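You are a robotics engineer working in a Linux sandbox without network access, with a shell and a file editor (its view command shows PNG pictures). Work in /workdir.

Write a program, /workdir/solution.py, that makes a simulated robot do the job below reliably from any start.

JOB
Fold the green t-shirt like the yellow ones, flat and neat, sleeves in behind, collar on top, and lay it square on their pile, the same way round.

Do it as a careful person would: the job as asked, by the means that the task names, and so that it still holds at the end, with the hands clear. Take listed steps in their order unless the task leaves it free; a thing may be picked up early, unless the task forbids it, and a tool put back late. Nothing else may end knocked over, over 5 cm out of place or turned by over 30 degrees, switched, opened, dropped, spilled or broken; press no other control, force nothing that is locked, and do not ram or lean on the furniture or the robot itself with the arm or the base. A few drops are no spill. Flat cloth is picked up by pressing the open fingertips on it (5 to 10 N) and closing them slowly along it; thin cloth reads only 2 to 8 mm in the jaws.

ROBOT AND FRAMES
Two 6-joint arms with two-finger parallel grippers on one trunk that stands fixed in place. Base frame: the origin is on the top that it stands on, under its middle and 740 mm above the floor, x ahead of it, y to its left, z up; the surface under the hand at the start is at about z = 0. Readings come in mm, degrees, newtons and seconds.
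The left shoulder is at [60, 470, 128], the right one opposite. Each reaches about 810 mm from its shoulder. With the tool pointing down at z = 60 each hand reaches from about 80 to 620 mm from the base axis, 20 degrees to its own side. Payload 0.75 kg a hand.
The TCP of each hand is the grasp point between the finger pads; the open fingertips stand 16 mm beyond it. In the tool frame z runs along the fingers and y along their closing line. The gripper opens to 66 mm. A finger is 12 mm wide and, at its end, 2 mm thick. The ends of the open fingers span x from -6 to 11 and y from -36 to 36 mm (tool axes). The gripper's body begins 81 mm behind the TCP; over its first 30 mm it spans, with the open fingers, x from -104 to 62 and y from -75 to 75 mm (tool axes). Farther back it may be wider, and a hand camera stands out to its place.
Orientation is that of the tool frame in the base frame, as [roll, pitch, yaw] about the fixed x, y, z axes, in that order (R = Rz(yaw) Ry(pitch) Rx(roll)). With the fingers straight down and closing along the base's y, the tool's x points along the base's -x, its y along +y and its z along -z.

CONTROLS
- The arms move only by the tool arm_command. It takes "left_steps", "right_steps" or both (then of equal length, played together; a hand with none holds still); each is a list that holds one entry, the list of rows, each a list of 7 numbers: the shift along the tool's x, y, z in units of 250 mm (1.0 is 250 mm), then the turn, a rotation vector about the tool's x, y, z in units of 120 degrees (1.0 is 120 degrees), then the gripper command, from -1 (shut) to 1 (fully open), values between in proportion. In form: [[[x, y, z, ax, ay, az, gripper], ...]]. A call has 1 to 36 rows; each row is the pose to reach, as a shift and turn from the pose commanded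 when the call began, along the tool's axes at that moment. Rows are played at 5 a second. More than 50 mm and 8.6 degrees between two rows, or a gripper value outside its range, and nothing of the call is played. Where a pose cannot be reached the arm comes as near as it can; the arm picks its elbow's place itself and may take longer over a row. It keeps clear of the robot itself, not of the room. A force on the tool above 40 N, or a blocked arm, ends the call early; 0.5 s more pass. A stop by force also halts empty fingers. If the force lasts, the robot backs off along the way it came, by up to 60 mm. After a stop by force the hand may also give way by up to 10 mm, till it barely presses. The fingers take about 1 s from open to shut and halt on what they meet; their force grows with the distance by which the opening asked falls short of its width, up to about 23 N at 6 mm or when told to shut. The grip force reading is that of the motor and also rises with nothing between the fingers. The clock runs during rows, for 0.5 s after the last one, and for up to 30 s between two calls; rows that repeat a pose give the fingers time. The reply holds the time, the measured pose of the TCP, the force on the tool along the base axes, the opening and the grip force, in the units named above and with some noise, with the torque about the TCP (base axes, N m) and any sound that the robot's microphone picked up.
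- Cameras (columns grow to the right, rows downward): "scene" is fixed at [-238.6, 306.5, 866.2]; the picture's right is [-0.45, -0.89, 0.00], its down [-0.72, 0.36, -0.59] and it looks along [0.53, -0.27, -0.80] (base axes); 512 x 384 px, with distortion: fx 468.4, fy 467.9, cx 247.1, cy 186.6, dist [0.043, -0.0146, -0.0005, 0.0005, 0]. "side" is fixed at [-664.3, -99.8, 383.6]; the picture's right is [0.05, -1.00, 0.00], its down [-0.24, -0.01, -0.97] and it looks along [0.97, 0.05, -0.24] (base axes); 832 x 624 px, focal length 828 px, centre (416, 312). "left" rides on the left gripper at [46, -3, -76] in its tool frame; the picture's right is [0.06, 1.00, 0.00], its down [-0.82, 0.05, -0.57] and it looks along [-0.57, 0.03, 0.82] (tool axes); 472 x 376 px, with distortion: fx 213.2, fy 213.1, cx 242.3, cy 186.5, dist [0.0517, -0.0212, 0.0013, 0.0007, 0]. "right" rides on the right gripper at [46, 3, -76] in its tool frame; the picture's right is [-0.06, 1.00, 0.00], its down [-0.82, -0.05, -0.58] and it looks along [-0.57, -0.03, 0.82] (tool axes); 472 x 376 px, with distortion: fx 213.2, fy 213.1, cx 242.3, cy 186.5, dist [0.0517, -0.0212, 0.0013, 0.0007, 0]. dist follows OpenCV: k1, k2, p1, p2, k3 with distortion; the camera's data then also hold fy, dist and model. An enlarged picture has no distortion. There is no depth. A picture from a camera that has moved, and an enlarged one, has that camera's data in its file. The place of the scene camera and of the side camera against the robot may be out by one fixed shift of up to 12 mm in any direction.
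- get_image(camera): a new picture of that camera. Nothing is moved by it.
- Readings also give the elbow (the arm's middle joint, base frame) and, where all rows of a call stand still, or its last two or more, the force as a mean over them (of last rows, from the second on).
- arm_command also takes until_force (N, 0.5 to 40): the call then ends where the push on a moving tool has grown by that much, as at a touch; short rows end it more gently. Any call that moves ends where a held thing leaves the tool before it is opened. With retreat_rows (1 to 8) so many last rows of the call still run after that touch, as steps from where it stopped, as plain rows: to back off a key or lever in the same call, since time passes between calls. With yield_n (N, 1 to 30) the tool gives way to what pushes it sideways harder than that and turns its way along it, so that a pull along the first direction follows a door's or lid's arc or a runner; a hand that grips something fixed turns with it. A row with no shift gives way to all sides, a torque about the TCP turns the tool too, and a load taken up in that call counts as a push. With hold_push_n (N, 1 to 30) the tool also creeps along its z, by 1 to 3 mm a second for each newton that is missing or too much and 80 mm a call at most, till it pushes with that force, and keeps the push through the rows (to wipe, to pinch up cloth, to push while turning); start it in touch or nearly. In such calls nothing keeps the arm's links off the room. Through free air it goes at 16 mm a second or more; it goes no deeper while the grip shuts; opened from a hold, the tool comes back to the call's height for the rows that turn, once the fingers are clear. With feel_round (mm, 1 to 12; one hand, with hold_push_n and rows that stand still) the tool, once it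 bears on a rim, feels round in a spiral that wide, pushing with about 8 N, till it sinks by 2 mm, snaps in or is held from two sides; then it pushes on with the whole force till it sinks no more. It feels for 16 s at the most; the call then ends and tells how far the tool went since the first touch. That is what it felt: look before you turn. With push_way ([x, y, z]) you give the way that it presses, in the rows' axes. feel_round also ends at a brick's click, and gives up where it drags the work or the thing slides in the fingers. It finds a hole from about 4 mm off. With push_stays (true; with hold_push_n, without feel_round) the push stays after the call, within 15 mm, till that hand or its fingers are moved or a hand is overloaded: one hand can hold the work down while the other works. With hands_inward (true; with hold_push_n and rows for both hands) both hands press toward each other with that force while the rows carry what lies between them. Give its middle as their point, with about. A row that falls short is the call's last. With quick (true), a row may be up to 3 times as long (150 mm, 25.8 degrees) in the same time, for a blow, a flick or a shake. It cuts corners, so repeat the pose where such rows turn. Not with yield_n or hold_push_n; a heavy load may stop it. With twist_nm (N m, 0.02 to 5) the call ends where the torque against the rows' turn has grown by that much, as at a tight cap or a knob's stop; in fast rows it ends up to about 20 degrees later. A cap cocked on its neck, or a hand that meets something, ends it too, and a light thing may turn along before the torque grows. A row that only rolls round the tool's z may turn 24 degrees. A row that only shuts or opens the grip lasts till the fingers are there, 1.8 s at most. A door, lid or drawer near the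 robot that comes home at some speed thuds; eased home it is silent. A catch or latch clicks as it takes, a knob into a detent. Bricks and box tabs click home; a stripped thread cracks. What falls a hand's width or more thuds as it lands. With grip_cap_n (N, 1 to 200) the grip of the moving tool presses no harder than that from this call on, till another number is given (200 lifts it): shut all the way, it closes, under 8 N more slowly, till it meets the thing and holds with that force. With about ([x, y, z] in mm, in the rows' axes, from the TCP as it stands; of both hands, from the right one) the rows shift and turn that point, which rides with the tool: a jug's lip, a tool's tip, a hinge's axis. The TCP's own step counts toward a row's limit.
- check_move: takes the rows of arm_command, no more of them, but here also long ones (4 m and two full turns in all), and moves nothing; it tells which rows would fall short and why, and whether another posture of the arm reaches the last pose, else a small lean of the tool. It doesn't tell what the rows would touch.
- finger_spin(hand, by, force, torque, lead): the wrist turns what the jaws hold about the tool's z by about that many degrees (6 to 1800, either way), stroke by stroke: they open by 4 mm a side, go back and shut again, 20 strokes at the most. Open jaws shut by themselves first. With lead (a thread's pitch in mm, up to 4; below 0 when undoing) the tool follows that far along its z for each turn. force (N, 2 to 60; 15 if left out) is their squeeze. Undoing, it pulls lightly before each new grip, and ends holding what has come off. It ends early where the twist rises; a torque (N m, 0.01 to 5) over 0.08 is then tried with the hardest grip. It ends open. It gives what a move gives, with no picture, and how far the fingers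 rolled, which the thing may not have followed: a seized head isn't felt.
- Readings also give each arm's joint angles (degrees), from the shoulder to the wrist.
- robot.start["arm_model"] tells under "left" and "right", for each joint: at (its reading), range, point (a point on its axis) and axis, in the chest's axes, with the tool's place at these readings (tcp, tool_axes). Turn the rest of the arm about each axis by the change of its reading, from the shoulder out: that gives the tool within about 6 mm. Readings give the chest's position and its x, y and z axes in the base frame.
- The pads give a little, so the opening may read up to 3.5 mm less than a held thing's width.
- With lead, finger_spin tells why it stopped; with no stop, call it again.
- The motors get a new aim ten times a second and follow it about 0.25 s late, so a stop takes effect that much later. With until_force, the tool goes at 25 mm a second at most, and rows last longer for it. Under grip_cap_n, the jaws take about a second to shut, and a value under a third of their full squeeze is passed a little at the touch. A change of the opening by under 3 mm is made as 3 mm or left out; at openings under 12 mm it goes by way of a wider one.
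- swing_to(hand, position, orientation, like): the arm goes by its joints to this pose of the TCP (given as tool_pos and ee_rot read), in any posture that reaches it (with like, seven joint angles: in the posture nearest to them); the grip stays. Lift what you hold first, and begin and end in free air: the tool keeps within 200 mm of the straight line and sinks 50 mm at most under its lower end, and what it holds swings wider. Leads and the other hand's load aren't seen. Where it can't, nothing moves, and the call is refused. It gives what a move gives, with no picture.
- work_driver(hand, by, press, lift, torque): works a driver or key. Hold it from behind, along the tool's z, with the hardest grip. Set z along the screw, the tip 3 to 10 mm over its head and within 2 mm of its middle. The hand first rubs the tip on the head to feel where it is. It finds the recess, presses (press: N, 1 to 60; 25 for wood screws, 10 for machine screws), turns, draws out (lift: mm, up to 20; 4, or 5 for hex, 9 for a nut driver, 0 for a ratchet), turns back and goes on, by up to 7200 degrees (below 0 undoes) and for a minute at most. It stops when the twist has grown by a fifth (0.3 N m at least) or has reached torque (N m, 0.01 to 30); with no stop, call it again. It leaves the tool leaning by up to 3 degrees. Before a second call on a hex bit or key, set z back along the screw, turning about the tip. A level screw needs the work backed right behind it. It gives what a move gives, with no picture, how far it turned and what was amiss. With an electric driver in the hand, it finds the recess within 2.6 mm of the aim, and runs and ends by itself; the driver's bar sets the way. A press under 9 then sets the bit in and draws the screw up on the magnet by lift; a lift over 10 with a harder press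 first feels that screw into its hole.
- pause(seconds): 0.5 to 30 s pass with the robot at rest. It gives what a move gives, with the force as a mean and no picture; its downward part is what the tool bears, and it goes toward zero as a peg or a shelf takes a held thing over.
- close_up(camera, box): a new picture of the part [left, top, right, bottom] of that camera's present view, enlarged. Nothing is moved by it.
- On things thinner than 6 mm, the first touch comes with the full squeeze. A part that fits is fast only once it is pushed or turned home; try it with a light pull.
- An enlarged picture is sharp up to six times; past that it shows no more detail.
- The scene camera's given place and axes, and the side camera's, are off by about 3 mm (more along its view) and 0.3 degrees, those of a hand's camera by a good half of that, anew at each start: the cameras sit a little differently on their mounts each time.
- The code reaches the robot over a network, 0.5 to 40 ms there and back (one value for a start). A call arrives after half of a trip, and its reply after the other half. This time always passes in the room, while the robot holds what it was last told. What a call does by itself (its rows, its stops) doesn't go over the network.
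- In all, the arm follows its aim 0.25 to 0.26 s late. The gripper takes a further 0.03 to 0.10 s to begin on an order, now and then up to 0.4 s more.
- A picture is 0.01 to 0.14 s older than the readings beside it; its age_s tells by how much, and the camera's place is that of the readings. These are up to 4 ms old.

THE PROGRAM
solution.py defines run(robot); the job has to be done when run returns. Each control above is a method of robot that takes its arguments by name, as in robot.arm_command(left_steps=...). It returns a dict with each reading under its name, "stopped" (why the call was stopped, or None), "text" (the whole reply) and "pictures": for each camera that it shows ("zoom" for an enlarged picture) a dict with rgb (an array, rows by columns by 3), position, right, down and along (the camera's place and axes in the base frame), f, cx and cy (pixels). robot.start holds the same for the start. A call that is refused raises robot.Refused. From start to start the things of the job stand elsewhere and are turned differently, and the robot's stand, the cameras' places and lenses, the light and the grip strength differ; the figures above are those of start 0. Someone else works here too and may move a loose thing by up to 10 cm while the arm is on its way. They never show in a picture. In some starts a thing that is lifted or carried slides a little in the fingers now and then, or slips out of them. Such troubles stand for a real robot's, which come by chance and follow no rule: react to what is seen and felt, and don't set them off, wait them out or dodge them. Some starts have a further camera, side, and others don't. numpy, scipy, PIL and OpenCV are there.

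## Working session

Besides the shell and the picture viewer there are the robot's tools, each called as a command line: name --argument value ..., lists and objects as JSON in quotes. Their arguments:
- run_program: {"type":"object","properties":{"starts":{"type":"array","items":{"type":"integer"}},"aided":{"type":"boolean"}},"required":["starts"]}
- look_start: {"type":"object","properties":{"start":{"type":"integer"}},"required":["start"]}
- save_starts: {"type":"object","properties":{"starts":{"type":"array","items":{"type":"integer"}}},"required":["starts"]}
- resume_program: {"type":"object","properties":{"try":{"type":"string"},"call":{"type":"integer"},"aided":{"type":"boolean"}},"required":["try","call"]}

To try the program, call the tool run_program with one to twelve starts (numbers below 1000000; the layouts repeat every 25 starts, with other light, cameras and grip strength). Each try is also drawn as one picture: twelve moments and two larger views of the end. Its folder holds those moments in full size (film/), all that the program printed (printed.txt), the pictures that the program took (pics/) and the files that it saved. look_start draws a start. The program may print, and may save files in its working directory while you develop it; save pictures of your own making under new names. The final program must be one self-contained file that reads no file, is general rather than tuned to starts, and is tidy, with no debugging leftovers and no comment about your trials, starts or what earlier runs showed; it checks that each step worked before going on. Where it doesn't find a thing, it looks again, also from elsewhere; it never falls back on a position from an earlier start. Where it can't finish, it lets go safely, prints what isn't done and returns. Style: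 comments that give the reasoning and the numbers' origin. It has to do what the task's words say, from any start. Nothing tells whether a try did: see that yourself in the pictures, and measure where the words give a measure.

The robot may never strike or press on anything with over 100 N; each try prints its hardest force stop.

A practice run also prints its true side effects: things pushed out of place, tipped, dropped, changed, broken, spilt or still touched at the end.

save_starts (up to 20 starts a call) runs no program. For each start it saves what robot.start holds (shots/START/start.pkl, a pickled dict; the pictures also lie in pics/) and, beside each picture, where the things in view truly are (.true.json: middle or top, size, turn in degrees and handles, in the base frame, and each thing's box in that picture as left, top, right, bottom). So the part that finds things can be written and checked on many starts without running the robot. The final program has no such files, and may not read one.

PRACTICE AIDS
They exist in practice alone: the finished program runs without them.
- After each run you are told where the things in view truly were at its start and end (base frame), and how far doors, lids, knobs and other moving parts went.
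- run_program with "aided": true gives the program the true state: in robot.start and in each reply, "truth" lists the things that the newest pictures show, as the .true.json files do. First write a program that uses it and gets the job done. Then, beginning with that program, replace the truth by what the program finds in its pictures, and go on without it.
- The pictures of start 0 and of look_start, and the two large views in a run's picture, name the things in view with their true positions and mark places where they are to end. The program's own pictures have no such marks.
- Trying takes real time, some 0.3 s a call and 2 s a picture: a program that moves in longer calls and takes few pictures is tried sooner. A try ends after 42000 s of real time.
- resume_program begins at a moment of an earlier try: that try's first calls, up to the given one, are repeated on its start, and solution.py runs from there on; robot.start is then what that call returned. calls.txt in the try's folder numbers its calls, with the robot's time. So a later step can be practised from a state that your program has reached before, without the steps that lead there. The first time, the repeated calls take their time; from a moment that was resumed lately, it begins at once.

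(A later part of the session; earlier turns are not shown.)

```bash
cd /workdir; ls src dev tools; wc -l src/*.py; cat src/i_job.py
```

```text
dev:
aided1.py
b21.py
b28.py
cfg.py
hooks.py
p.py
r22.py
s1.py
var1.py
var2.py
var3.py
var4.py
var5.py
var6.py

src:
a_head.py
b_kin.py
c_arms.py
d_view.py
e_see.py
f_room.py
g_skills.py
h_shirt.py
i_job.py

tools:
after.py
ba.py
baskets.py
build.py
cam.py
chk.sh
colours.py
crop.py
dbg1.py
dry.py
el2d.py
ends.py
flaps.py
halves.py
hmap.py
kin_all.sh
lags.py
last.sh
lib.py
montage.py
necks.py
nips.py
nk.py
off1.py
off2.py
off3.py
off4.py
off5.py
off6.py
packets.py
pick.py
places.py
reach1.py
reach2.py
rec.py
result.py
rs.py
sfm.py
sheet.py
shorts.py
shots.py
sim.py
sleeves.py
snapback.py
snaps.py
stages.py
story.sh
strips.py
templ.py
top.py
truth.py
waists.py
wrist.py
   72 src/a_head.py
   78 src/b_kin.py
  146 src/c_arms.py
  161 src/d_view.py
  184 src/e_see.py
  100 src/f_room.py
  302 src/g_skills.py
  115 src/h_shirt.py
  376 src/i_job.py
 1534 total


# ------------------------------------------------------------------- the job
# This cloth is limp: whatever lies outside the line between the two hands flops over, and a fold
# that hangs free swings open. So each hold lays open what the next one needs: one corner, two far
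# corners, the sleeves, the waist. The last hold folds both sides in, right on top of the pile.
HIGH = 545.       # the shirt hangs free from any of its points
STRETCH = 12.     # friction keeps two hands about this much closer than they are told to be
DIAGONAL = norm(SLEEVE - HEM * MIRROR) - 2 * INSET + STRETCH
CREASE = COLLAR_TIP[0] - FOLDED[0]    # folded here, the shirt is as long as the yellow ones
WAIST = CREASE + 15.                  # where to pinch for that; the fold's round takes up the rest
SIDE_FOLD = 100.  # half the yellow shirts' width, and the round
DOUBLED = 8.      # thickness of the shirt folded in half
ALL_PLIES = 4.5   # jaws read about 6 mm on both halves, and under 4 mm on the upper one alone
# The hands' way over the pile for the side folds, in legs of (left b, right b, height above its top).
# The right sleeve's tip hangs 320 mm below the fingertips and lands first; the crease's end, 230 mm
# below them, lands near the right edge. The crease is a stiff tube that would buckle, so the right
# hand goes on until its end lies flat. Then the hands turn back and lay the middle on the right
# side; the left side, hanging behind, slips under on its own. At the end the crest of the left
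# fold stands 20 mm beyond the fingertips.
SIDES_WAY = [[(110, 100, 398)], [(95, 72, 355)], [(35, 11, 301), (-25, -52, 247)],
             [(-55, -92, 215), (-85, -147, 168)], [(-65, -107, 155), (-30, -50, 115), (10, 8, 73), (72, 78, 24)]]
# Where the packet stands up until it is smoothed outward, and that stroke: at the kink in the
# crease, along the right fold, and at the pleat that the left hand made.
PATS = [((-92, -70), (-5, -12)), ((-25, -70), (0, -6)), ((68, 66), (0, 8))]
NEAT, STRAY = 22., 14.    # the 25 and 15 mm that are allowed, less what the cameras may be off by
PATIENCE = 600.           # seconds after which no new attempt is begun; one takes about 200


def waist_edge(mask, hem, side):
    """The point at the waist of a side's edge, or None if that edge does not lie open up to there."""
    # The cloth shears easily, so each side is measured from its own end of the hem.
    across = np.arange(-120., 121, 10)
    corner = np.polyval(np.polyfit(across, np.clip(ends(mask, hem, across)[0], -25, 25), 1), side * HEM[1])
    widths = side * edges(mask, hem, corner + np.arange(WAIST - 70, WAIST + 1, 10))[side > 0]
    if abs(widths - HEM[1]).max() > 28:
        return None
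    return np.array([corner + WAIST, side * np.median(widths[-3:])])


def crease(mask, half, b):
    """a of the half fold, so far left of the shirt's middle."""
    return np.median(ends(mask, half, b + np.arange(-20, 21, 10))[0])


class Folder(Skills):
    """The steps of the job. Each ends in a state that it or the next one checks, or raises Setback."""

    def take_hold(self, avoid):
        """Pinch the shirt from above if it lies on the pile, or else at a corner; gives the hand that has it."""
        pile, inner = self.room.pile, self.room.to_pile < -25

        def amid(mask):
            inside = signed_distance(mask & inner)
            demand(inside.min() < -10, 'the shirt no longer lies on the pile')
            return spots(inside == inside.min())[0], pile.turn

        if green_mask(self.views, pile.top + THICK)[inner].mean() < .3:
            return self.take_corner(avoid)
        hand = max(HANDS, key=lambda h: self.room.access(h, pile.origin[None])[0])
        self.rest(OTHER[hand])
        self.pinch({hand: amid}, height=pile.top + THICK)
        return hand

    def take_corner(self, avoid):
        """Pinch the corner that sticks out farthest, but none of those to avoid; gives the hand that has it."""
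        mask = largest(green_mask(self.views))
        outline, middle = outline_of(mask), spots(mask).mean(0)
        within = {h: self.room.access(h, outline) > -15 for h in HANDS}
        out = norm(outline - middle) * (within[L] | within[R])
        for point in avoid:
            out[norm(outline - point) < 150] *= .1
        while out.any():
            hand, corner = L if within[L][out.argmax()] else R, outline[out.argmax()]
            with contextlib.suppress(Blocked):
                self.rest(OTHER[hand])
                self.pinch({hand: corner_toward(heading(corner - middle), corner, 35)})
                return hand
            out[norm(outline - corner) < 50] = 0
        raise Setback('the shirt is out of reach')

    def hoist(self, hand, xy):
        """Let the shirt hang from one hand above this point."""
        tip = self.arms.pose[hand].tip
        self.guide({hand: at(tip, 130)}, {hand: np.maximum(tip, (170, -np.inf, 330))}, {hand: at(xy, HIGH)}, step=48)

    def swap_hands(self, half):
        """Give a sleeve to the other hand by way of the table: laid out anew, the shirt shows its other face."""
        self.pinch({R: sleeve_tip(half, -1)})
        lie = self.room.place(np.array([(-260, -120), (20, -60), (20, 60), (-260, 120)]),
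                              [(h, (0, 0), REACH - 40) for h in HANDS] + [(R, (-150, 0), 590)], range(45, 136, 15))
        self.hoist(R, lie.world((-150, 0)))
        self.guide({R: at(lie.world((-150, 0)), 150)}, {R: at(lie.origin, 15)}, step=35)
        self.release(R)
        self.survey()
        self.pinch({L: corner_toward(lie.turn, lie.origin, 60)})
        return L

    def trail(self, hand):
        """Let the shirt hang from one hand, then draw its lowest end out on the table."""
        lie = self.room.place(np.array([(-40, -70), (220, -70), (220, 70), (-40, 70)]),
                              [(hand, (0, 0), 590), (OTHER[hand], (0, 0), REACH), (hand, (330, 0), REACH)],
                              SIDE[hand] * np.arange(90, 151, 15))
        self.hoist(hand, lie.world((-20, 0)))
        self.guide({hand: at(lie.world((330, 0)), 260)}, step=35)
        return lie

    def take_far_corners(self, hand):
        """From a hold with one hand to two far-apart corners in both.

        Wherever a shirt is held, a corner hangs lowest; from a corner, it is an opposite one.
        """
        for _ in range(3):
            lie = self.trail(hand)
            self.survey()
            # To the scene camera, the part that still hangs would seem to lie beyond the lowest end.
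            self.views = [view for view in self.views if view.camera in HANDS]
            self.views += self.look_at(OTHER[hand], lie.origin)
            self.pinch({OTHER[hand]: corner_toward(lie.turn + 180, lie.origin, 260)})
            # A dragged cloth that rises to a hand is longer than its span by 0.7 of that rise.
            held = self.arms.pose[hand].tip
            if norm((held - self.arms.pose[OTHER[hand]].tip)[:2]) + .7 * held[2] > DIAGONAL - 60:
                return
            self.guide({hand: at(held, 60)})
            self.release(hand)
            self.rest(hand)
            hand = OTHER[hand]
        raise Setback('no two corners of the shirt were found')

    def lay(self, span, start, end, depth, outline, visits, headings):
        """Let the shirt hang that deep between the hands, and lay it down as they go from start to end.

        These count along the frame of outline (its left half) and visits; see Room.place.
        """
        first, last = ({h: np.array([a, SIDE[h] * span / 2]) for h in HANDS} for a in (start, end))
        visits = visits + [(h, last[h], LONG_REACH) for h in HANDS]
        lie = self.room.place(np.vstack([outline, other_side(np.array(outline))]), visits, headings, first)
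        self.carry({h: at(lie.world(first[h]), depth + 45) for h in HANDS})
        self.guide({h: at(lie.world(last[h]), 15) for h in HANDS}, step=35)
        self.release(*HANDS)
        return lie

    def shake_out(self, hand):
        """Begin anew from a hold with one hand.

        Laid down by two far corners, the shirt lies doubled, with its shoulders or its hem open.
        """
        self.take_far_corners(hand)
        visits = [(h, (-300, 100 * SIDE[h]), REACH) for h in HANDS]    # where the free sleeve comes to lie
        self.lay(DIAGONAL, -405, 0, 340, [(10, 250), (-230, 170), (-335, 130)], visits, range(-30, 31, 5))

    def lay_by_sleeves(self, neck):
        """From the sleeves' tips the body hangs smooth, so hem and waist come to lie open."""
        facing = 1 if unit(neck.turn)[0] > 0 else -1
        self.pinch({h: sleeve_tip(neck, facing * SIDE[h]) for h in HANDS})
        visits = [(h, (WAIST - SLEEVE[0], SIDE[h] * (HEM[1] - INSET)), REACH) for h in HANDS]
        self.lay(DIAGONAL, -405, 0, 340, [(10, 250), (-70, 200), (-80, 165), (-315, 165)], visits, range(-30, 31, 5))

    def fold_in_half(self, hem):
        """Lift the shirt by both edges at its waist, and lay it down with the lower half behind."""
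        def finder(side):
            def find(mask):
                now = hem.again(mask)
                edge = waist_edge(mask, now, side)
                demand(edge is not None, 'the waist does not lie open')
                return now.world(edge - (0, side * INSET)), now.turn + 90
            return find

        self.pinch({h: finder(SIDE[h]) for h in HANDS})
        span = np.clip(norm(self.arms.pose[L].tip - self.arms.pose[R].tip), 284, 299) + STRETCH + 8
        depth = COLLAR_TIP[0] - WAIST + INSET
        # Turned to the left, the shirt has most room, and the arms need not cross for the side folds.
        visits = [(R, (WAIST, SIDE_FOLD), REACH + 20), (L, (SEAM[0], SIDE_FOLD), REACH + 20)]
        lie = self.lay(span, WAIST + depth + 30, WAIST, depth,
                       [(435, 60), (385, 170), (312, 235), (245, 190), (WAIST - 10, 160)], visits, range(0, 61, 5))
        self.look_over(lie.world((310, 0)))
        half = Match(green_mask(self.views, DOUBLED), NECK_RIM, lie)
        demand(half.miss < FITS, 'the shoulders did not come to lie flat')
        return half

    def shows_front(self, half):
        """Whether the front's neckline shows in an enlarged view, if not at once then from close by."""
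        patch = np.array([at(half.world((a, b)), DOUBLED) for a in (320, 435) for b in (-85, 85)])
        views = list({view.camera: view for view in self.views if view.camera in HANDS}.values())
        for hand in (None, L, R):
            if hand:
                self.rest(OTHER[hand])
                views = self.look_at(hand, patch.mean(0), 300)
            if any(neckline(zoom, half, DOUBLED) > PLAIN for view in views for zoom in self.enlarged(view, patch)):
                return True
        return False

    def check_half(self, half):
        """The crease must run square, and so that the hem neither sticks out nor falls far short."""
        mask = green_mask(self.views, DOUBLED)
        creases = [crease(mask, half, side * SIDE_FOLD) for side in (-1, 1)]
        demand(abs(creases[0] - creases[1]) < 16 and all(-17 < a - CREASE < 16 for a in creases),
               'the halves do not lie square on each other')
        demand(half.own(spots(mask))[:, 0].max() < COLLAR_TIP[0] + STRAY, 'the hem sticks out beyond the collar')

    def take_fold_line(self, half):
        """Pinch both halves on the line of the left fold; gives each hand's a from the packet's middle."""
        held, pile = {}, self.room.pile

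        def finder(hand):
            def find(mask):
                now = half.again(mask)
                near = crease(mask, now, SIDE_FOLD)
                # Out of sight, the hem ends at twice the crease's a; the far hand has to catch it too.
                a = near + INSET if hand == R else min(2 * near - 2 * INSET, SEAM[0])
                held[hand] = a - (near - 10 + COLLAR_TIP[0]) / 2    # in the packet the crease rounds out by 10 mm
                # The stiff crease makes wider rounds, so it gets 6 mm more between them.
                point, goal = now.world((a, SIDE_FOLD + 6 * (hand == R))), pile.world((held[hand], 0))
                return point, now.turn, wrap(pile.turn - now.turn - azimuth(hand, goal) + azimuth(hand, point))
            return find

        # Wide jaws and a firm press gather the lower half along with the upper one.
        self.pinch({h: finder(h) for h in HANDS}, 52., DOUBLED, 1.5 * PRESS, ALL_PLIES)
        return {h: held[h] + SIDE[h] * STRETCH / 2 for h in HANDS}

    def over_pile(self, held, station, lags):
        """The fingertips for a station of SIDES_WAY. A hand that cannot get so far to the right stops short."""
        pile, span = self.room.pile, held[L] - held[R]
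        across, z = dict(zip(HANDS, station)), station[2]
        while max(across.values()) < 130:
            closer = (span - np.sqrt(max(span ** 2 - (across[L] - across[R]) ** 2, 0))) / 2
            tips = {h: at(pile.world((held[h] - SIDE[h] * closer, across[h])), pile.top + z) - lags[h] for h in HANDS}
            short = [h for h in HANDS if not self.arms.gets_to(h, tips[h])]
            if not short:
                return tips
            for hand in short:
                across[hand] += 3
        raise Blocked('the pile is out of reach')

    def fold_onto_pile(self, half):
        """Fold both sides and sleeves in behind, in one move that ends on the pile; see SIDES_WAY."""
        self.room.update(self.look_at_pile())
        pile, held = self.room.pile, self.take_fold_line(half)
        self.carry(self.over_pile(held, SIDES_WAY[0][0], dict.fromkeys(HANDS, 0)))
        for leg in SIDES_WAY[1:]:
            lags = self.lags()
            # In the end, fingers that point into the packet lay the pinched fold down flat.
            lean = 45 * unit(pile.turn - 90) * (leg is SIDES_WAY[-1])
            self.guide(*(self.over_pile(held, station, lags) for station in leg), step=27, lean=lean)
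        self.release(*HANDS)
        self.rest(L)
        for spot, stroke in PATS:
            with contextlib.suppress(Blocked):
                self.pat(R, at(pile.world(spot), pile.top + 2), pile.turn, placed(stroke, 0, pile.turn))

    def look_at_pile(self):
        """Views of the pile from above, and from the scene camera."""
        pile = self.room.pile
        self.rest(L)
        views = [view for end in (-1, 1)
                 for view in self.look_at(R, pile.origin + end * 50 * unit(azimuth(R, pile.origin)), 400)]
        self.rest(R)
        return views + self.pictures('scene')

    def flaws(self):
        """What is amiss with the shirt on the pile, by the measures of a neat fold."""
        pile, self.views = self.room.pile, self.look_at_pile()
        above = [view for view in self.views if view.camera in HANDS]
        mask = largest(green_mask(above, pile.top + .6 * THICK))
        demand(mask[self.room.to_pile < 0].mean() > .5, 'it does not lie on the pile')
        low, high = (f(pile.own(spots(mask)), 0) for f in (np.min, np.max))
        right, left = np.median(edges(mask, pile, np.arange(-.4, .31, .05) * FOLDED[0]), 1)
        near = np.median(ends(mask, pile, np.arange(-.4, .41, .05) * FOLDED[1])[0])
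        collar = Match(mask, COLLAR_RIM, Lie(pile.world((high[0] - COLLAR_TIP[0], 0)), pile.turn))
        far, middle = pile.own(collar.world(COLLAR_TIP * (1, 0)))
        # Yellow that shows well beside the packet means that the pile is no longer where it was.
        yellow = largest((fuse(above, yellowness, pile.top - THICK / 3) > 0) & (self.room.to_pile < 70), 9)
        found = {
            'its edges are off those of the pile': (abs(np.r_[low + FOLDED / 2, high - FOLDED / 2]).max() > NEAT
                                                    or (signed_distance(mask)[yellow] > NEAT + 20).any()),
            'its size is not that of the yellow ones': abs((far - near, left - right) - FOLDED).max() > NEAT,
            # Collar and round corners leave a tenth of the box round a yellow shirt empty.
            'it is not square': mask.sum() * CELL ** 2 < .78 * np.prod(high - low),
            'something sticks out': max(*(high - (far, left)), *((near, right) - low)) > STRAY,
            'its collar does not show in the middle': collar.miss > FITS or abs(middle - (left + right) / 2) > NEAT}
        return [flaw for flaw, there in found.items() if there]

    def look_over(self, xy=None):
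        """Survey the table, and look at the shirt from above: from aside, a bulge seems to lie beyond it."""
        self.survey()
        self.room.update(self.views)
        if xy is None:
            xy = spots(largest(green_mask(self.views))).mean(0)
        hand = L if xy[1] > -50 else R
        self.rest(OTHER[hand])
        self.views += self.look_at(hand, xy, 350)

    def spread(self):
        """Work the shirt, from however it lies, till its hem and waist lie open; gives the hem's match."""
        avoid, by_sleeves = [], False
        for _ in range(7):
            self.look_over()
            mask = green_mask(self.views)
            hem = recognise(mask, [HEM_RIM], range(-55, 56, 5))
            if hem and all(waist_edge(mask, hem, side) is not None for side in (-1, 1)):
                return hem
            neck = not by_sleeves and recognise(mask, [SLEEVE_RIM, other_side(SLEEVE_RIM)], range(0, 360, 5))
            by_sleeves = bool(neck)
            try:
                if neck:
                    self.lay_by_sleeves(neck)
                else:
                    self.shake_out(self.take_hold(avoid))
                # Should this not have worked, the same corners would give the same result again.
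                avoid = [pose.tip[:2] for pose in self.arms.pose.values()]
            except Setback as setback:
                avoid = [pose.tip[:2] for pose in self.arms.pose.values() if pose.tip[2] < 200]
                self.recover(setback)
        raise Setback('the shirt could not be spread out')

    def recover(self, setback):
        """Put whatever is held down on the free table, and take the hands away."""
        print(f'Setback: {setback}')
        arms = self.arms
        shut = [h for h in HANDS if arms.pose[h].opening == 0]
        lifted = [h for h in shut if arms.holds(h) and arms.pose[h].tip[2] > 110]
        with contextlib.suppress(Setback):
            if len(lifted) == 2:
                self.guide({h: at(arms.pose[h].tip, 90) for h in HANDS})
                lifted = []
        with contextlib.suppress(Setback):
            self.release(*(h for h in shut if h not in lifted[:1]))
        with contextlib.suppress(Setback):
            self.rest(*self.free_hands())
        for hand in lifted[:1]:
            with contextlib.suppress(Setback):
                spot = self.room.place(np.array([(-150, -150), (150, -150), (150, 150), (-150, 150)]),
                                       [(h, (0, 0), 580) for h in HANDS], [0]).origin
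                self.guide({hand: at(spot, 400)}, {hand: at(spot, 70)})
            with contextlib.suppress(Setback):
                self.release(hand)
                self.rest(hand)

    def fold(self):
        """One attempt at the whole job."""
        half = self.fold_in_half(self.spread())
        if not self.shows_front(half):
            self.shake_out(self.swap_hands(half))
            half = self.fold_in_half(self.spread())
            demand(self.shows_front(half), 'the front of the shirt does not show')
        self.check_half(half)
        self.fold_onto_pile(half)

    def work(self):
        """Fold and stack the shirt, anew if need be. Gives what is still amiss."""
        for _ in range(8):
            try:
                self.fold()
            except Setback as setback:
                self.recover(setback)
            try:
                flaws = self.flaws()
            except Setback as setback:
                flaws = [str(setback)]
            if not flaws or self.arms.reading['time'] > PATIENCE:
                break
            print(f'Beginning anew, for {" and ".join(flaws)}.')
        return flaws


def run(robot):
    folder = Folder(robot)
    try:
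        folder.get_bearings()
        flaws = folder.work()
    except Setback as setback:
        flaws = [str(setback)]
    if flaws:
        print(f'Not done: the shirt is not neatly folded and stacked, for {" and ".join(flaws)}.')
    else:
        print('The shirt lies folded on the pile.')
```

```bash
cd /workdir; cat src/g_skills.py
```

```text
# -------------------------------------------------------------------- skills
# Fingertips (x, y, z), yaw and lean of the right hand; the left one mirrors it. The tour shows
# wall and table from varied wrist angles, for the calibration. From the first lookout a hand sees
# the table under it and, between its fingers, the middle; from the second it sees the middle whole.
TOUR = [(380, -170, 190, 45, 0), (330, -130, 160, 75, 20), (190, -210, 280, 140, 0),
        (190, -220, 290, 65, 0), (350, -300, 290, -5, 0), (340, -230, 300, 40, 0)]
LOOKOUTS = [(380, -300, 330, 90, 0), (380, -240, 350, 90, 22)]
# The leans to choose from for a hand that holds cloth; x is away from its shoulder.
LEANS = np.array([(0, 0)] + [size * unit(way) for size in range(15, 110, 15)
                             for way in range(0, 360, 30) if size <= 60 or unit(way)[0] > .4])
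CLOTH = 4.       # thickness of the shirt lying flat, back and front together
PRESS = 5.       # at 400 mm from its shoulder an arm gives 1.5 N a mm, so this presses with about 8 N
JAWS = 30.       # opening for a pinch: it takes in a corner and little else
ROOMY = 25.      # a gap that leaves room for the arms' lag and for the cameras' error


def mirrored(hand, x, y, z, yaw, lean):
    return Pose((x, -y * SIDE[hand], z), -yaw * SIDE[hand], lean * unit(-yaw * SIDE[hand]))


def green_mask(views, height=CLOTH):
    """The map of the shirt. A hand that hides a part of it may cut it into patches, a hand's width apart."""
    mask = largest(fuse(views, greenness, height) > 0, share=.1)
    demand(mask.sum() * CELL ** 2 > 50 ** 2, 'the green shirt is not in view')
    return mask & (signed_distance(largest(mask)) < 250)


def crowding(gap):
    """The cost of a gap: nothing where it is roomy, steeply more as it closes."""
    return (np.maximum(ROOMY - gap, 0) / 8) ** 2 + 10 * np.maximum(3 - gap, 0)


class Skills:
    """Looking, pinching, carrying and letting go."""

    def __init__(self, robot):
        self.robot, self.arms, self.errors = robot, Arms(robot), {}
        self.room, self.views = None, []

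    def pictures(self, *cameras):
        views = []
        for camera in cameras:
            picture = self.robot.get_image(camera=camera)['pictures'][camera]
            views.append(View(camera, picture, self.arms.reading))
            if camera in self.errors:
                views[-1].correct(self.errors[camera])
        return views

    def enlarged(self, view, points):
        """An enlarged picture of these points, by a camera that still is where it took that view."""
        uv = view.pixels(points)
        box = np.r_[uv.min(0), uv.max(0)]
        if (box < 0).any() or (box[2:] > view.rgb.shape[1::-1]).any():
            return []
        picture = self.robot.close_up(camera=view.camera, box=[int(edge) for edge in box])['pictures']['zoom']
        zoom = View(view.camera, picture, self.arms.reading)
        zoom.correct(self.errors[view.camera])
        return [zoom]

    def go(self, poses):
        """Take empty hands to poses: straight, or by a detour, or one after the other.

        The still row at the end lets the arms settle, for a picture is older than its readings.
        """
        now = {h: self.arms.pose[h] for h in poses}
        up = {h: p.moved(z=max(120 - p.tip[2], 0)) for h, p in now.items()}
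        ahead = {h: p.but(tip=np.maximum(p.tip, (240, -np.inf, 200))) for h, p in now.items()}
        back = {h: p.moved(-110 * unit(azimuth(h, p.tip))) for h, p in up.items()}
        routes = [[up, poses], [up, ahead, poses], [back, poses]]
        routes += [[{h: via[h]} for h in order for via in (detour, poses)]
                   for detour in (up, ahead, back) for order in itertools.permutations(poses)]
        for route in routes:
            with contextlib.suppress(Blocked):
                return self.arms.move(*route, poses)
        raise Blocked('a hand finds no free way')

    def view_from(self, poses):
        self.go(poses)
        return self.pictures(*poses)

    def get_bearings(self):
        """Calibrate the hands and their cameras, and find wall, basket and pile; if need be, from elsewhere."""
        for shift, rise in (((0, 0), 0), ((-30, 0), 40), ((20, 0), 20)):
            with contextlib.suppress(Setback):
                self.errors, views = {}, []
                for stop in TOUR + LOOKOUTS:
                    views += self.view_from({h: mirrored(h, *stop).moved(shift, rise) for h in HANDS})
                views += self.pictures('scene')
                # The wall stands about a finger's width behind the table's edge.
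                self.errors, agreeing = calibrate(views, far_edge(views) + 15)
                demand(agreeing >= 100, 'the cameras do not agree with each other')
                self.room = self.arms.room = Room(views)
                self.arms.offsets = {h: self.errors[h][6:] for h in HANDS}
                return
        raise Setback('the table and the yellow pile could not be made out')

    def free_hands(self):
        return [h for h in HANDS if self.arms.pose[h].opening > 0]

    def rest(self, *hands):
        home = {h: mirrored(h, *LOOKOUTS[0]) for h in hands}
        self.go({h: p for h, p in home.items() if norm(p.tip - self.arms.pose[h].tip) > 1})

    def survey(self):
        """Look at the table with the free hands."""
        hands = self.free_hands()
        self.rest(*hands)
        self.views = self.pictures('scene', *hands)
        self.views += self.view_from({h: mirrored(h, *LOOKOUTS[1]) for h in hands})

    def look_at(self, hand, xy, distance=330.):
        """A picture that has this point amid its clear band, as steep as the arm can make it."""
        yaw = azimuth(hand, xy)
        for lean in range(0, 60, 5):
            # The camera is 92 mm behind the fingertips and 46 mm beside them; the band
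            # above the fingers has its middle 10 degrees ahead of the tool's axis.
            camera = at(xy, 0) - distance * tool_axes(yaw, (lean + 10) * unit(yaw))[:, 2]
            pose = Pose(camera + tool_axes(yaw, lean * unit(yaw)) @ (-46, 0, 92), yaw, lean * unit(yaw))
            if self.arms.joints_for(hand, pose, 0) is not None:
                with contextlib.suppress(Blocked):
                    return self.view_from({hand: pose})
        return []

    def postures(self, hand, tip, opening, yaw, roll=0.):
        """Poses in which to pinch at tip, as (cost, pose, body), best first.

        The jaws should close across yaw. Leaning about their closing line keeps both tips on the
        cloth and adds reach; turning off yaw does too, and both make room for the other hand.
        The wrist must be able to roll on by so many degrees while it holds the cloth.
        """
        found, straight = [], azimuth(hand, tip)
        for turn, lean in itertools.product(range(-180, 180, 15), range(-30, 60, 10)):
            off, twist = wrap(turn, 180), wrap(yaw + turn - straight)
            if max(abs(twist), abs(twist + roll)) > 150 or abs(off) > 60:
                continue
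            pose = Pose(tip, straight + twist, lean * unit(straight + twist), opening)
            joints = [self.arms.joints_for(hand, pose.moved(z=z), 0) for z in (20, -10)]
            if all(q is not None for q in joints):
                balls = body(hand, joints[1] + self.arms.offsets[hand])
                cost = (off / 20) ** 2 + (lean / 25) ** 2 + ((twist + roll / 2) / 100) ** 2
                cost += ((pose.yaw - self.arms.pose[hand].yaw) / 250) ** 2    # no half turn for a slight gain
                found.append((cost + crowding(self.room.clearance(balls) + 10), pose, balls))
        if not found:
            raise Blocked(f'the {hand} hand cannot reach {np.round(tip)}')
        return sorted(found, key=lambda option: option[0])[:30]

    def aim(self, finders, jaws, height, doubt):
        """The best poses for the finders' points that keep the two hands clear of each other."""
        mask, options = green_mask(self.views, height), {h: [(0, None, self.arms.body(h))] for h in HANDS}
        for hand, find in finders.items():
            point, *turns = find(mask)
            options[hand] = self.postures(hand, at(point, self.room.ground(point, doubt)), jaws, *turns)
        pair = min(itertools.product(*options.values()),
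                   key=lambda p: p[0][0] + p[1][0] + crowding(gap_between(p[0][2], p[1][2])))
        return {h: option[1] for h, option in zip(HANDS, pair) if h in finders}

    def pinch(self, finders, jaws=JAWS, height=CLOTH, press=PRESS, least=0.):
        """Pinch the cloth, so that at least that thickness of it is in the jaws.

        A finder (one for each hand) gives a point and a yaw, and maybe a roll, from the shirt's map.
        """
        for harder, doubt in ((0, 0), (2.5, 15), (5, 15)):
            # A last look from close by sharpens the aim, and shows if the shirt was moved meanwhile.
            planned = self.aim(finders, jaws, height, doubt)
            self.views += self.view_from({h: p.moved(-1.8 * p.lean, 130, opening=OPEN)
                                          for h, p in planned.items()})
            self.nip(self.aim(finders, jaws, height, doubt), press + harder)
            finders = {h: find for h, find in finders.items()
                       if not self.arms.holds(h) or self.arms.width(h) < least}
            if not finders:
                return
            self.release(*finders)
            self.survey()
        raise Setback('the cloth could not be pinched')

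    def nip(self, poses, press):
        """Press the open fingertips on the cloth, shut them along it and lift it a little."""
        arms = self.arms
        arms.move({h: p.moved(z=55) for h, p in poses.items()},
                  {'step': 20, **{h: p.moved(z=16) for h, p in poses.items()}})
        # Friction holds each hand some millimetres off its aim, and will do so again on the way down.
        lags = {h: np.clip(arms.tip(h) - arms.pose[h].tip, (-8, -8, -2), (8, 8, 14)) for h in poses}
        poses = {h: p.but(tip=p.tip - lags[h]) for h, p in poses.items()}
        with contextlib.suppress(Setback):    # thick cloth stops the fingers early
            arms.move({'step': 9, **poses})
        # A longer arm is softer; a short one already presses enough where it has touched.
        give = {h: np.interp(norm((p.tip - SHOULDER[h])[:2]), (250, 400, 800), (0, 1, 2)) for h, p in poses.items()}
        poses = {h: p.but(tip=at(p.tip, arms.tip(h)[2] - lags[h][2] - press * give[h])) for h, p in poses.items()}
        shut = {h: p.but(opening=0) for h, p in poses.items()}
        legs = [poses, shut, shut]
        for _ in range(3):
            try:
                return arms.move(*legs, {'step': 15, **{h: p.moved(z=40) for h, p in shut.items()}})
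            except Setback as stop:
                if 'passed its limit' in str(stop):    # go on from where that hand has eased off to
                    shut.update({h: p.but(tip=arms.tip(h) - (0, 0, 2)) for h, p in shut.items() if h in str(stop)})
                    legs = [shut, shut]
                elif 'left the tool' in str(stop):    # so it seems when a pleat gives way between the jaws
                    legs = [shut] * (len(legs) > 1)
                else:
                    raise

    def leanings(self, hand, pose, wish):
        """The leans with which a hand reaches a pose: the poses, their costs and their bodies."""
        found = []
        for lean in placed(LEANS, 0, azimuth(hand, pose.tip)):
            q = self.arms.joints_for(hand, pose.but(lean=lean), 9)
            if q is not None:
                balls = body(hand, q + self.arms.offsets[hand])
                cost = (norm(lean - wish) / (20 if any(wish) else 35)) ** 2 + (q[3] / 70) ** 2
                cost += crowding(self.room.clearance(balls))
                found.append((pose.but(lean=lean), cost, balls))
        if not found:
            raise Blocked(f'the {hand} hand cannot reach {pose.tip.round()}')
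        return list(zip(*found))

    def path_through(self, stations):
        """Poses at most 150 mm apart through the stations. The jaws turn as the cloth does."""
        def facing(tips):
            return heading(tips[L] - tips[R]) if len(tips) == 2 else azimuth(*next(iter(tips.items())))

        path = [{h: self.arms.pose[h] for h in stations[0]}]
        for station in stations:
            start = {h: p.tip for h, p in path[-1].items()}
            count = 1 + int(max(norm(station[h] - start[h]) for h in start) / 150)
            for part in np.arange(1, count + 1) / count:
                tips = {h: start[h] + part * (station[h] - start[h]) for h in start}
                turn = wrap(facing(tips) - facing({h: p.tip for h, p in path[-1].items()}))
                # The wrist rolls 175 degrees either way; leaning may use up the last 35 of them.
                path.append({h: p.but(tip=tips[h], yaw=np.clip(p.yaw + turn, azimuth(h, tips[h]) - 140,
                                                               azimuth(h, tips[h]) + 140))
                             for h, p in path[-1].items()})
        return path[1:]

    def guide(self, *stations, step=40., lean=(0, 0)):
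        """Take the held cloth through stations (hand -> fingertips), and check that it is still held.

        Each hand in turn gets the smooth run of leans that is nearest to lean and clear of the other hand.
        """
        hands, path = list(stations[0]), self.path_through(stations)
        options = {h: [self.leanings(h, poses[h], lean) for poses in path] for h in hands}
        bodies = {h: [None if h in hands else self.arms.body(h)] * len(path) for h in HANDS}
        for hand in hands + hands[:-1]:
            total, leans, came_from = np.zeros(1), [self.arms.pose[hand].lean], []
            for (poses, costs, balls), other in zip(options[hand], bodies[OTHER[hand]]):
                before, leans = leans, np.array([p.lean for p in poses])
                steps = total + (norm(leans[:, None] - before) / 22) ** 2
                came_from.append(steps.argmin(1))
                total = steps.min(1) + costs + [crowding(gap_between(b, other)) if other else 0 for b in balls]
            best = total.argmin()
            for n in reversed(range(len(path))):
                path[n][hand], _, bodies[hand][n] = (column[best] for column in options[hand][n])
                best = came_from[n][best]
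        self.arms.move(*path, step=step)
        for hand in hands:
            if not self.arms.holds(hand):
                raise Setback(f'the {hand} hand has lost the cloth')

    def lags(self):
        """What the hands now lag in height and, both alike, along the taut cloth between them."""
        arms = self.arms
        lags = {h: np.clip(arms.tip(h) - arms.pose[h].tip, -15, 15) for h in HANDS}
        line = at(unit(heading(arms.pose[L].tip - arms.pose[R].tip)), 0)
        return {h: (0, 0, lags[h][2]) + line * (line @ (lags[L] + lags[R])) / 2 for h in HANDS}

    def carry(self, aims):
        """Take both hands up to the aims, rising first so that the cloth is not dragged over things.

        They turn about their middle, and keep the cloth as taut all the way as it is to be there.
        """
        now, stations = {h: self.arms.pose[h].tip for h in HANDS}, []
        middles = np.array([(tips[L] + tips[R])[:2] / 2 for tips in (now, aims)])
        spans = np.array([(tips[L] - tips[R])[:2] for tips in (now, aims)])
        turn = wrap(heading(spans[1]) - heading(spans[0]))
        for part, rise in ((.1, .35), (.35, .75), (.7, .95), (1, 1)):
            middle = middles[0] + part * (middles[1] - middles[0])
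            z = {h: now[h][2] + rise * (aims[h] - now[h])[2] for h in HANDS}
            half = unit(heading(spans[0]) + part * turn) * np.sqrt(norm(spans[1]) ** 2 - (z[L] - z[R]) ** 2) / 2
            stations.append({h: at(middle + SIDE[h] * half, z[h]) for h in HANDS})
        self.guide(*stations, step=45)

    def release(self, *hands):
        """Make up for the way that friction has cost, open, and rise slowly so that the cloth drops off."""
        arms = self.arms
        lags = {h: np.clip(arms.pose[h].tip - arms.tip(h), -8, 8)[:2] for h in hands}
        if len(hands) == 2:    # what the taut cloth holds them back by is no lag
            across = unit(heading(arms.pose[L].tip - arms.pose[R].tip))
            lags = {h: lags[h] - across * (across @ (lags[h] - lags[OTHER[h]])) / 2 for h in hands}
        there = {h: arms.pose[h].moved(lags[h]) for h in hands}
        opened = {h: p.but(opening=max(JAWS, p.opening)) for h, p in there.items()}
        arms.move(there, opened, {'step': 20, **{h: p.moved(-.7 * p.lean, 40) for h, p in opened.items()}})

    def pat(self, hand, tip, yaw, stroke):
        """Press the nearly shut fingers toward tip, on a slant, till they push with 12 N; then raise them."""
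        pose = self.postures(hand, tip, 4., yaw)[0][1]
        self.go({hand: pose.moved(-stroke, 65)})
        self.arms.move({hand: pose.moved(-stroke, 48)})
        with contextlib.suppress(Setback):
            self.arms.move({hand: pose}, step=12, until_force=12)
        self.arms.move({hand: pose.moved(z=70)}, step=30)
```

```bash
cd /workdir; cat src/h_shirt.py
```

```text
# ----------------------------------------------------------------- the shirt
# Its own frame: a runs from the hem to the collar, b to the left of that. The left half of its
# outline was measured on the shirt lying flat.
HEM, ARMPIT, CUFF, SLEEVE = np.array([(0., 156.), (250., 156.), (238., 197.), (312., 247.)])
SEAM, COLLAR_TIP, NAPE = np.array([(380., 152.), (423., 52.), (411., 20.)])
MIRROR = np.array([1, -1])
INSET = 14.    # an edge or corner is pinched this far in
# Stretches of the outline by which the shirt is recognised. Each has the cloth on its right.
HEM_RIM = np.array([(120, -HEM[1]), HEM * MIRROR, HEM, (120, HEM[1])])
NECK_RIM = np.array([(400, 105), COLLAR_TIP, NAPE, NAPE * MIRROR, COLLAR_TIP * MIRROR, (400, -105)])
COLLAR_RIM = np.array([(414, 72), *NECK_RIM[1:-1], (414, -72)])
SLEEVE_RIM = np.vstack([CUFF, SLEEVE, SEAM, NECK_RIM[1:-1]])
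FITS = 4.8    # mm; a rim that is there is missed by less on average, the best other place by more
PLAIN = .2    # see neckline(): the front's seam scores 0.3 and more, the back 0.17 at most


def other_side(rim):
    return rim[::-1] * MIRROR


def probes(rim):
    """Points 5 mm outside and inside of a rim, and their signed distances from the cloth's edge."""
    points = along(rim)
    ahead = np.diff(np.vstack([points, rim[-1]]), axis=0)
    outward = placed(ahead / norm(ahead)[:, None], 0, 90)
    return np.vstack([points + 5 * outward, points - 5 * outward]), np.repeat((5, -5), len(points))


class Match(Lie):
    """The lie, near a given one, that puts a rim on the mask's outline; miss is its mean miss in mm."""

    def __init__(self, mask, rim, near):
        distance, (points, expected) = signed_distance(mask), probes(rim)
        middle = points.mean(0)

        def misses(x):
            return lookup(distance, placed(points - middle, x[:2], x[2] / 2)) - expected

        x = np.r_[near.world(middle), near.turn * 2]    # a degree moves the rim by about 2 mm
        for scale in (15, 3):
            x = optimize.least_squares(misses, x, loss='cauchy', f_scale=scale, diff_step=1e-3).x
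        super().__init__(placed(-middle, x[:2], x[2] / 2), wrap(x[2] / 2))
        self.rim, self.miss = rim, np.minimum(abs(misses(x)), 20).mean()

    def again(self, mask):
        """The same rim in a newer map; the shirt may have been moved a little, but not rumpled."""
        now = Match(mask, self.rim, self)
        demand(now.miss < max(self.miss, FITS) + 2, 'the shirt no longer lies as it did')
        return now


def recognise(mask, rims, turns):
    """The best match of one of these rims at about one of these headings, or None if none fits."""
    distance, outline, options = signed_distance(mask), outline_of(mask), []
    for rim in rims:
        (points, expected), anchor = probes(rim), rim[len(rim) // 2]
        for turn in turns:
            found = lookup(distance, outline[:, None] + placed(points[::3] - anchor, 0, turn))
            miss = np.minimum(abs(found - expected[::3]), 20).mean(1)
            options.append((miss.min(), rim, Lie(outline[miss.argmin()] - placed(anchor, 0, turn), turn)))
    options.sort(key=lambda option: option[0])
    match = min((Match(mask, rim, lie) for _, rim, lie in options[:4]), key=lambda match: match.miss)
    return match if match.miss < FITS else None


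def corner_toward(direction, near, radius):
    """A finder for the cloth's outermost corner toward a heading, within radius of a point."""
    def find(mask):
        points, outline = spots(mask), outline_of(mask)
        close = outline[norm(outline - near) < radius]
        demand(len(close) > 7, 'a corner of the shirt is not where it should be')
        reach = close @ unit(direction)
        tip = close[(reach > reach.max() - CELL) & (norm(close - close[reach.argmax()]) < 12)].mean(0)
        outward = heading(tip - points[norm(points - tip) < 30].mean(0))
        return tip - INSET * unit(outward), outward
    return find


def sleeve_tip(neck, side):
    """A finder for the tip of the left (side 1) or the right sleeve, which need not lie quite flat."""
    return corner_toward(neck.turn + 75 * side, neck.world(SLEEVE * (1, side)), 110)


def edges(mask, lie, stations):
    """The least and the greatest b of the cloth at each of these values of a."""
    across = np.arange(-300., 300)
    on = lookup(np.float32(mask), lie.world(plane(stations, across, 0)[..., :2])) > .5
    return across[on.argmax(1)], across[::-1][on[:, ::-1].argmax(1)]


def ends(mask, lie, stations):
    """The least and the greatest a of the cloth at each of these values of b."""
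    return edges(mask, Lie(lie.origin, lie.turn - 90), -np.asarray(stations, float))


def neckline(view, lie, height):
    """How plainly the front's neckline shows in an enlarged view.

    Its seam is a thin dark U, 45 to 70 mm deep; the back has only a shallow band. U-shaped arcs of
    all such sizes are tried, and the darkest is compared with an average one.
    """
    grid = plane(np.arange(320., 440, .5), np.arange(-100., 100, .5), height)
    grid[..., :2] = lie.world(grid[..., :2])
    rgb, seen = view.sample(grid)
    light = cv2.GaussianBlur(np.log(rgb[..., 1] + 10), (0, 0), 1.2)
    dark = cv2.morphologyEx(light, cv2.MORPH_BLACKHAT, cv2.getStructuringElement(cv2.MORPH_ELLIPSE, (15, 15)))
    dark = cv2.dilate(dark * seen, np.ones((5, 5), np.uint8))
    across = np.sin(np.linspace(-1.1, 1.1, 25))
    low, middle, half, power = (values.reshape(-1, 1) for values in np.meshgrid(
        np.arange(350, 382, 2), np.arange(-16, 17, 2), np.arange(38, 56, 3), (2, 2.6, 3.4)))
    a, b = low + 55 * abs(across) ** power, middle + half * across
    darkness = np.median(dark[np.int32(2 * (a - 320)), np.int32(2 * (b + 100))], axis=1)
    return darkness.max() - np.median(darkness)
```

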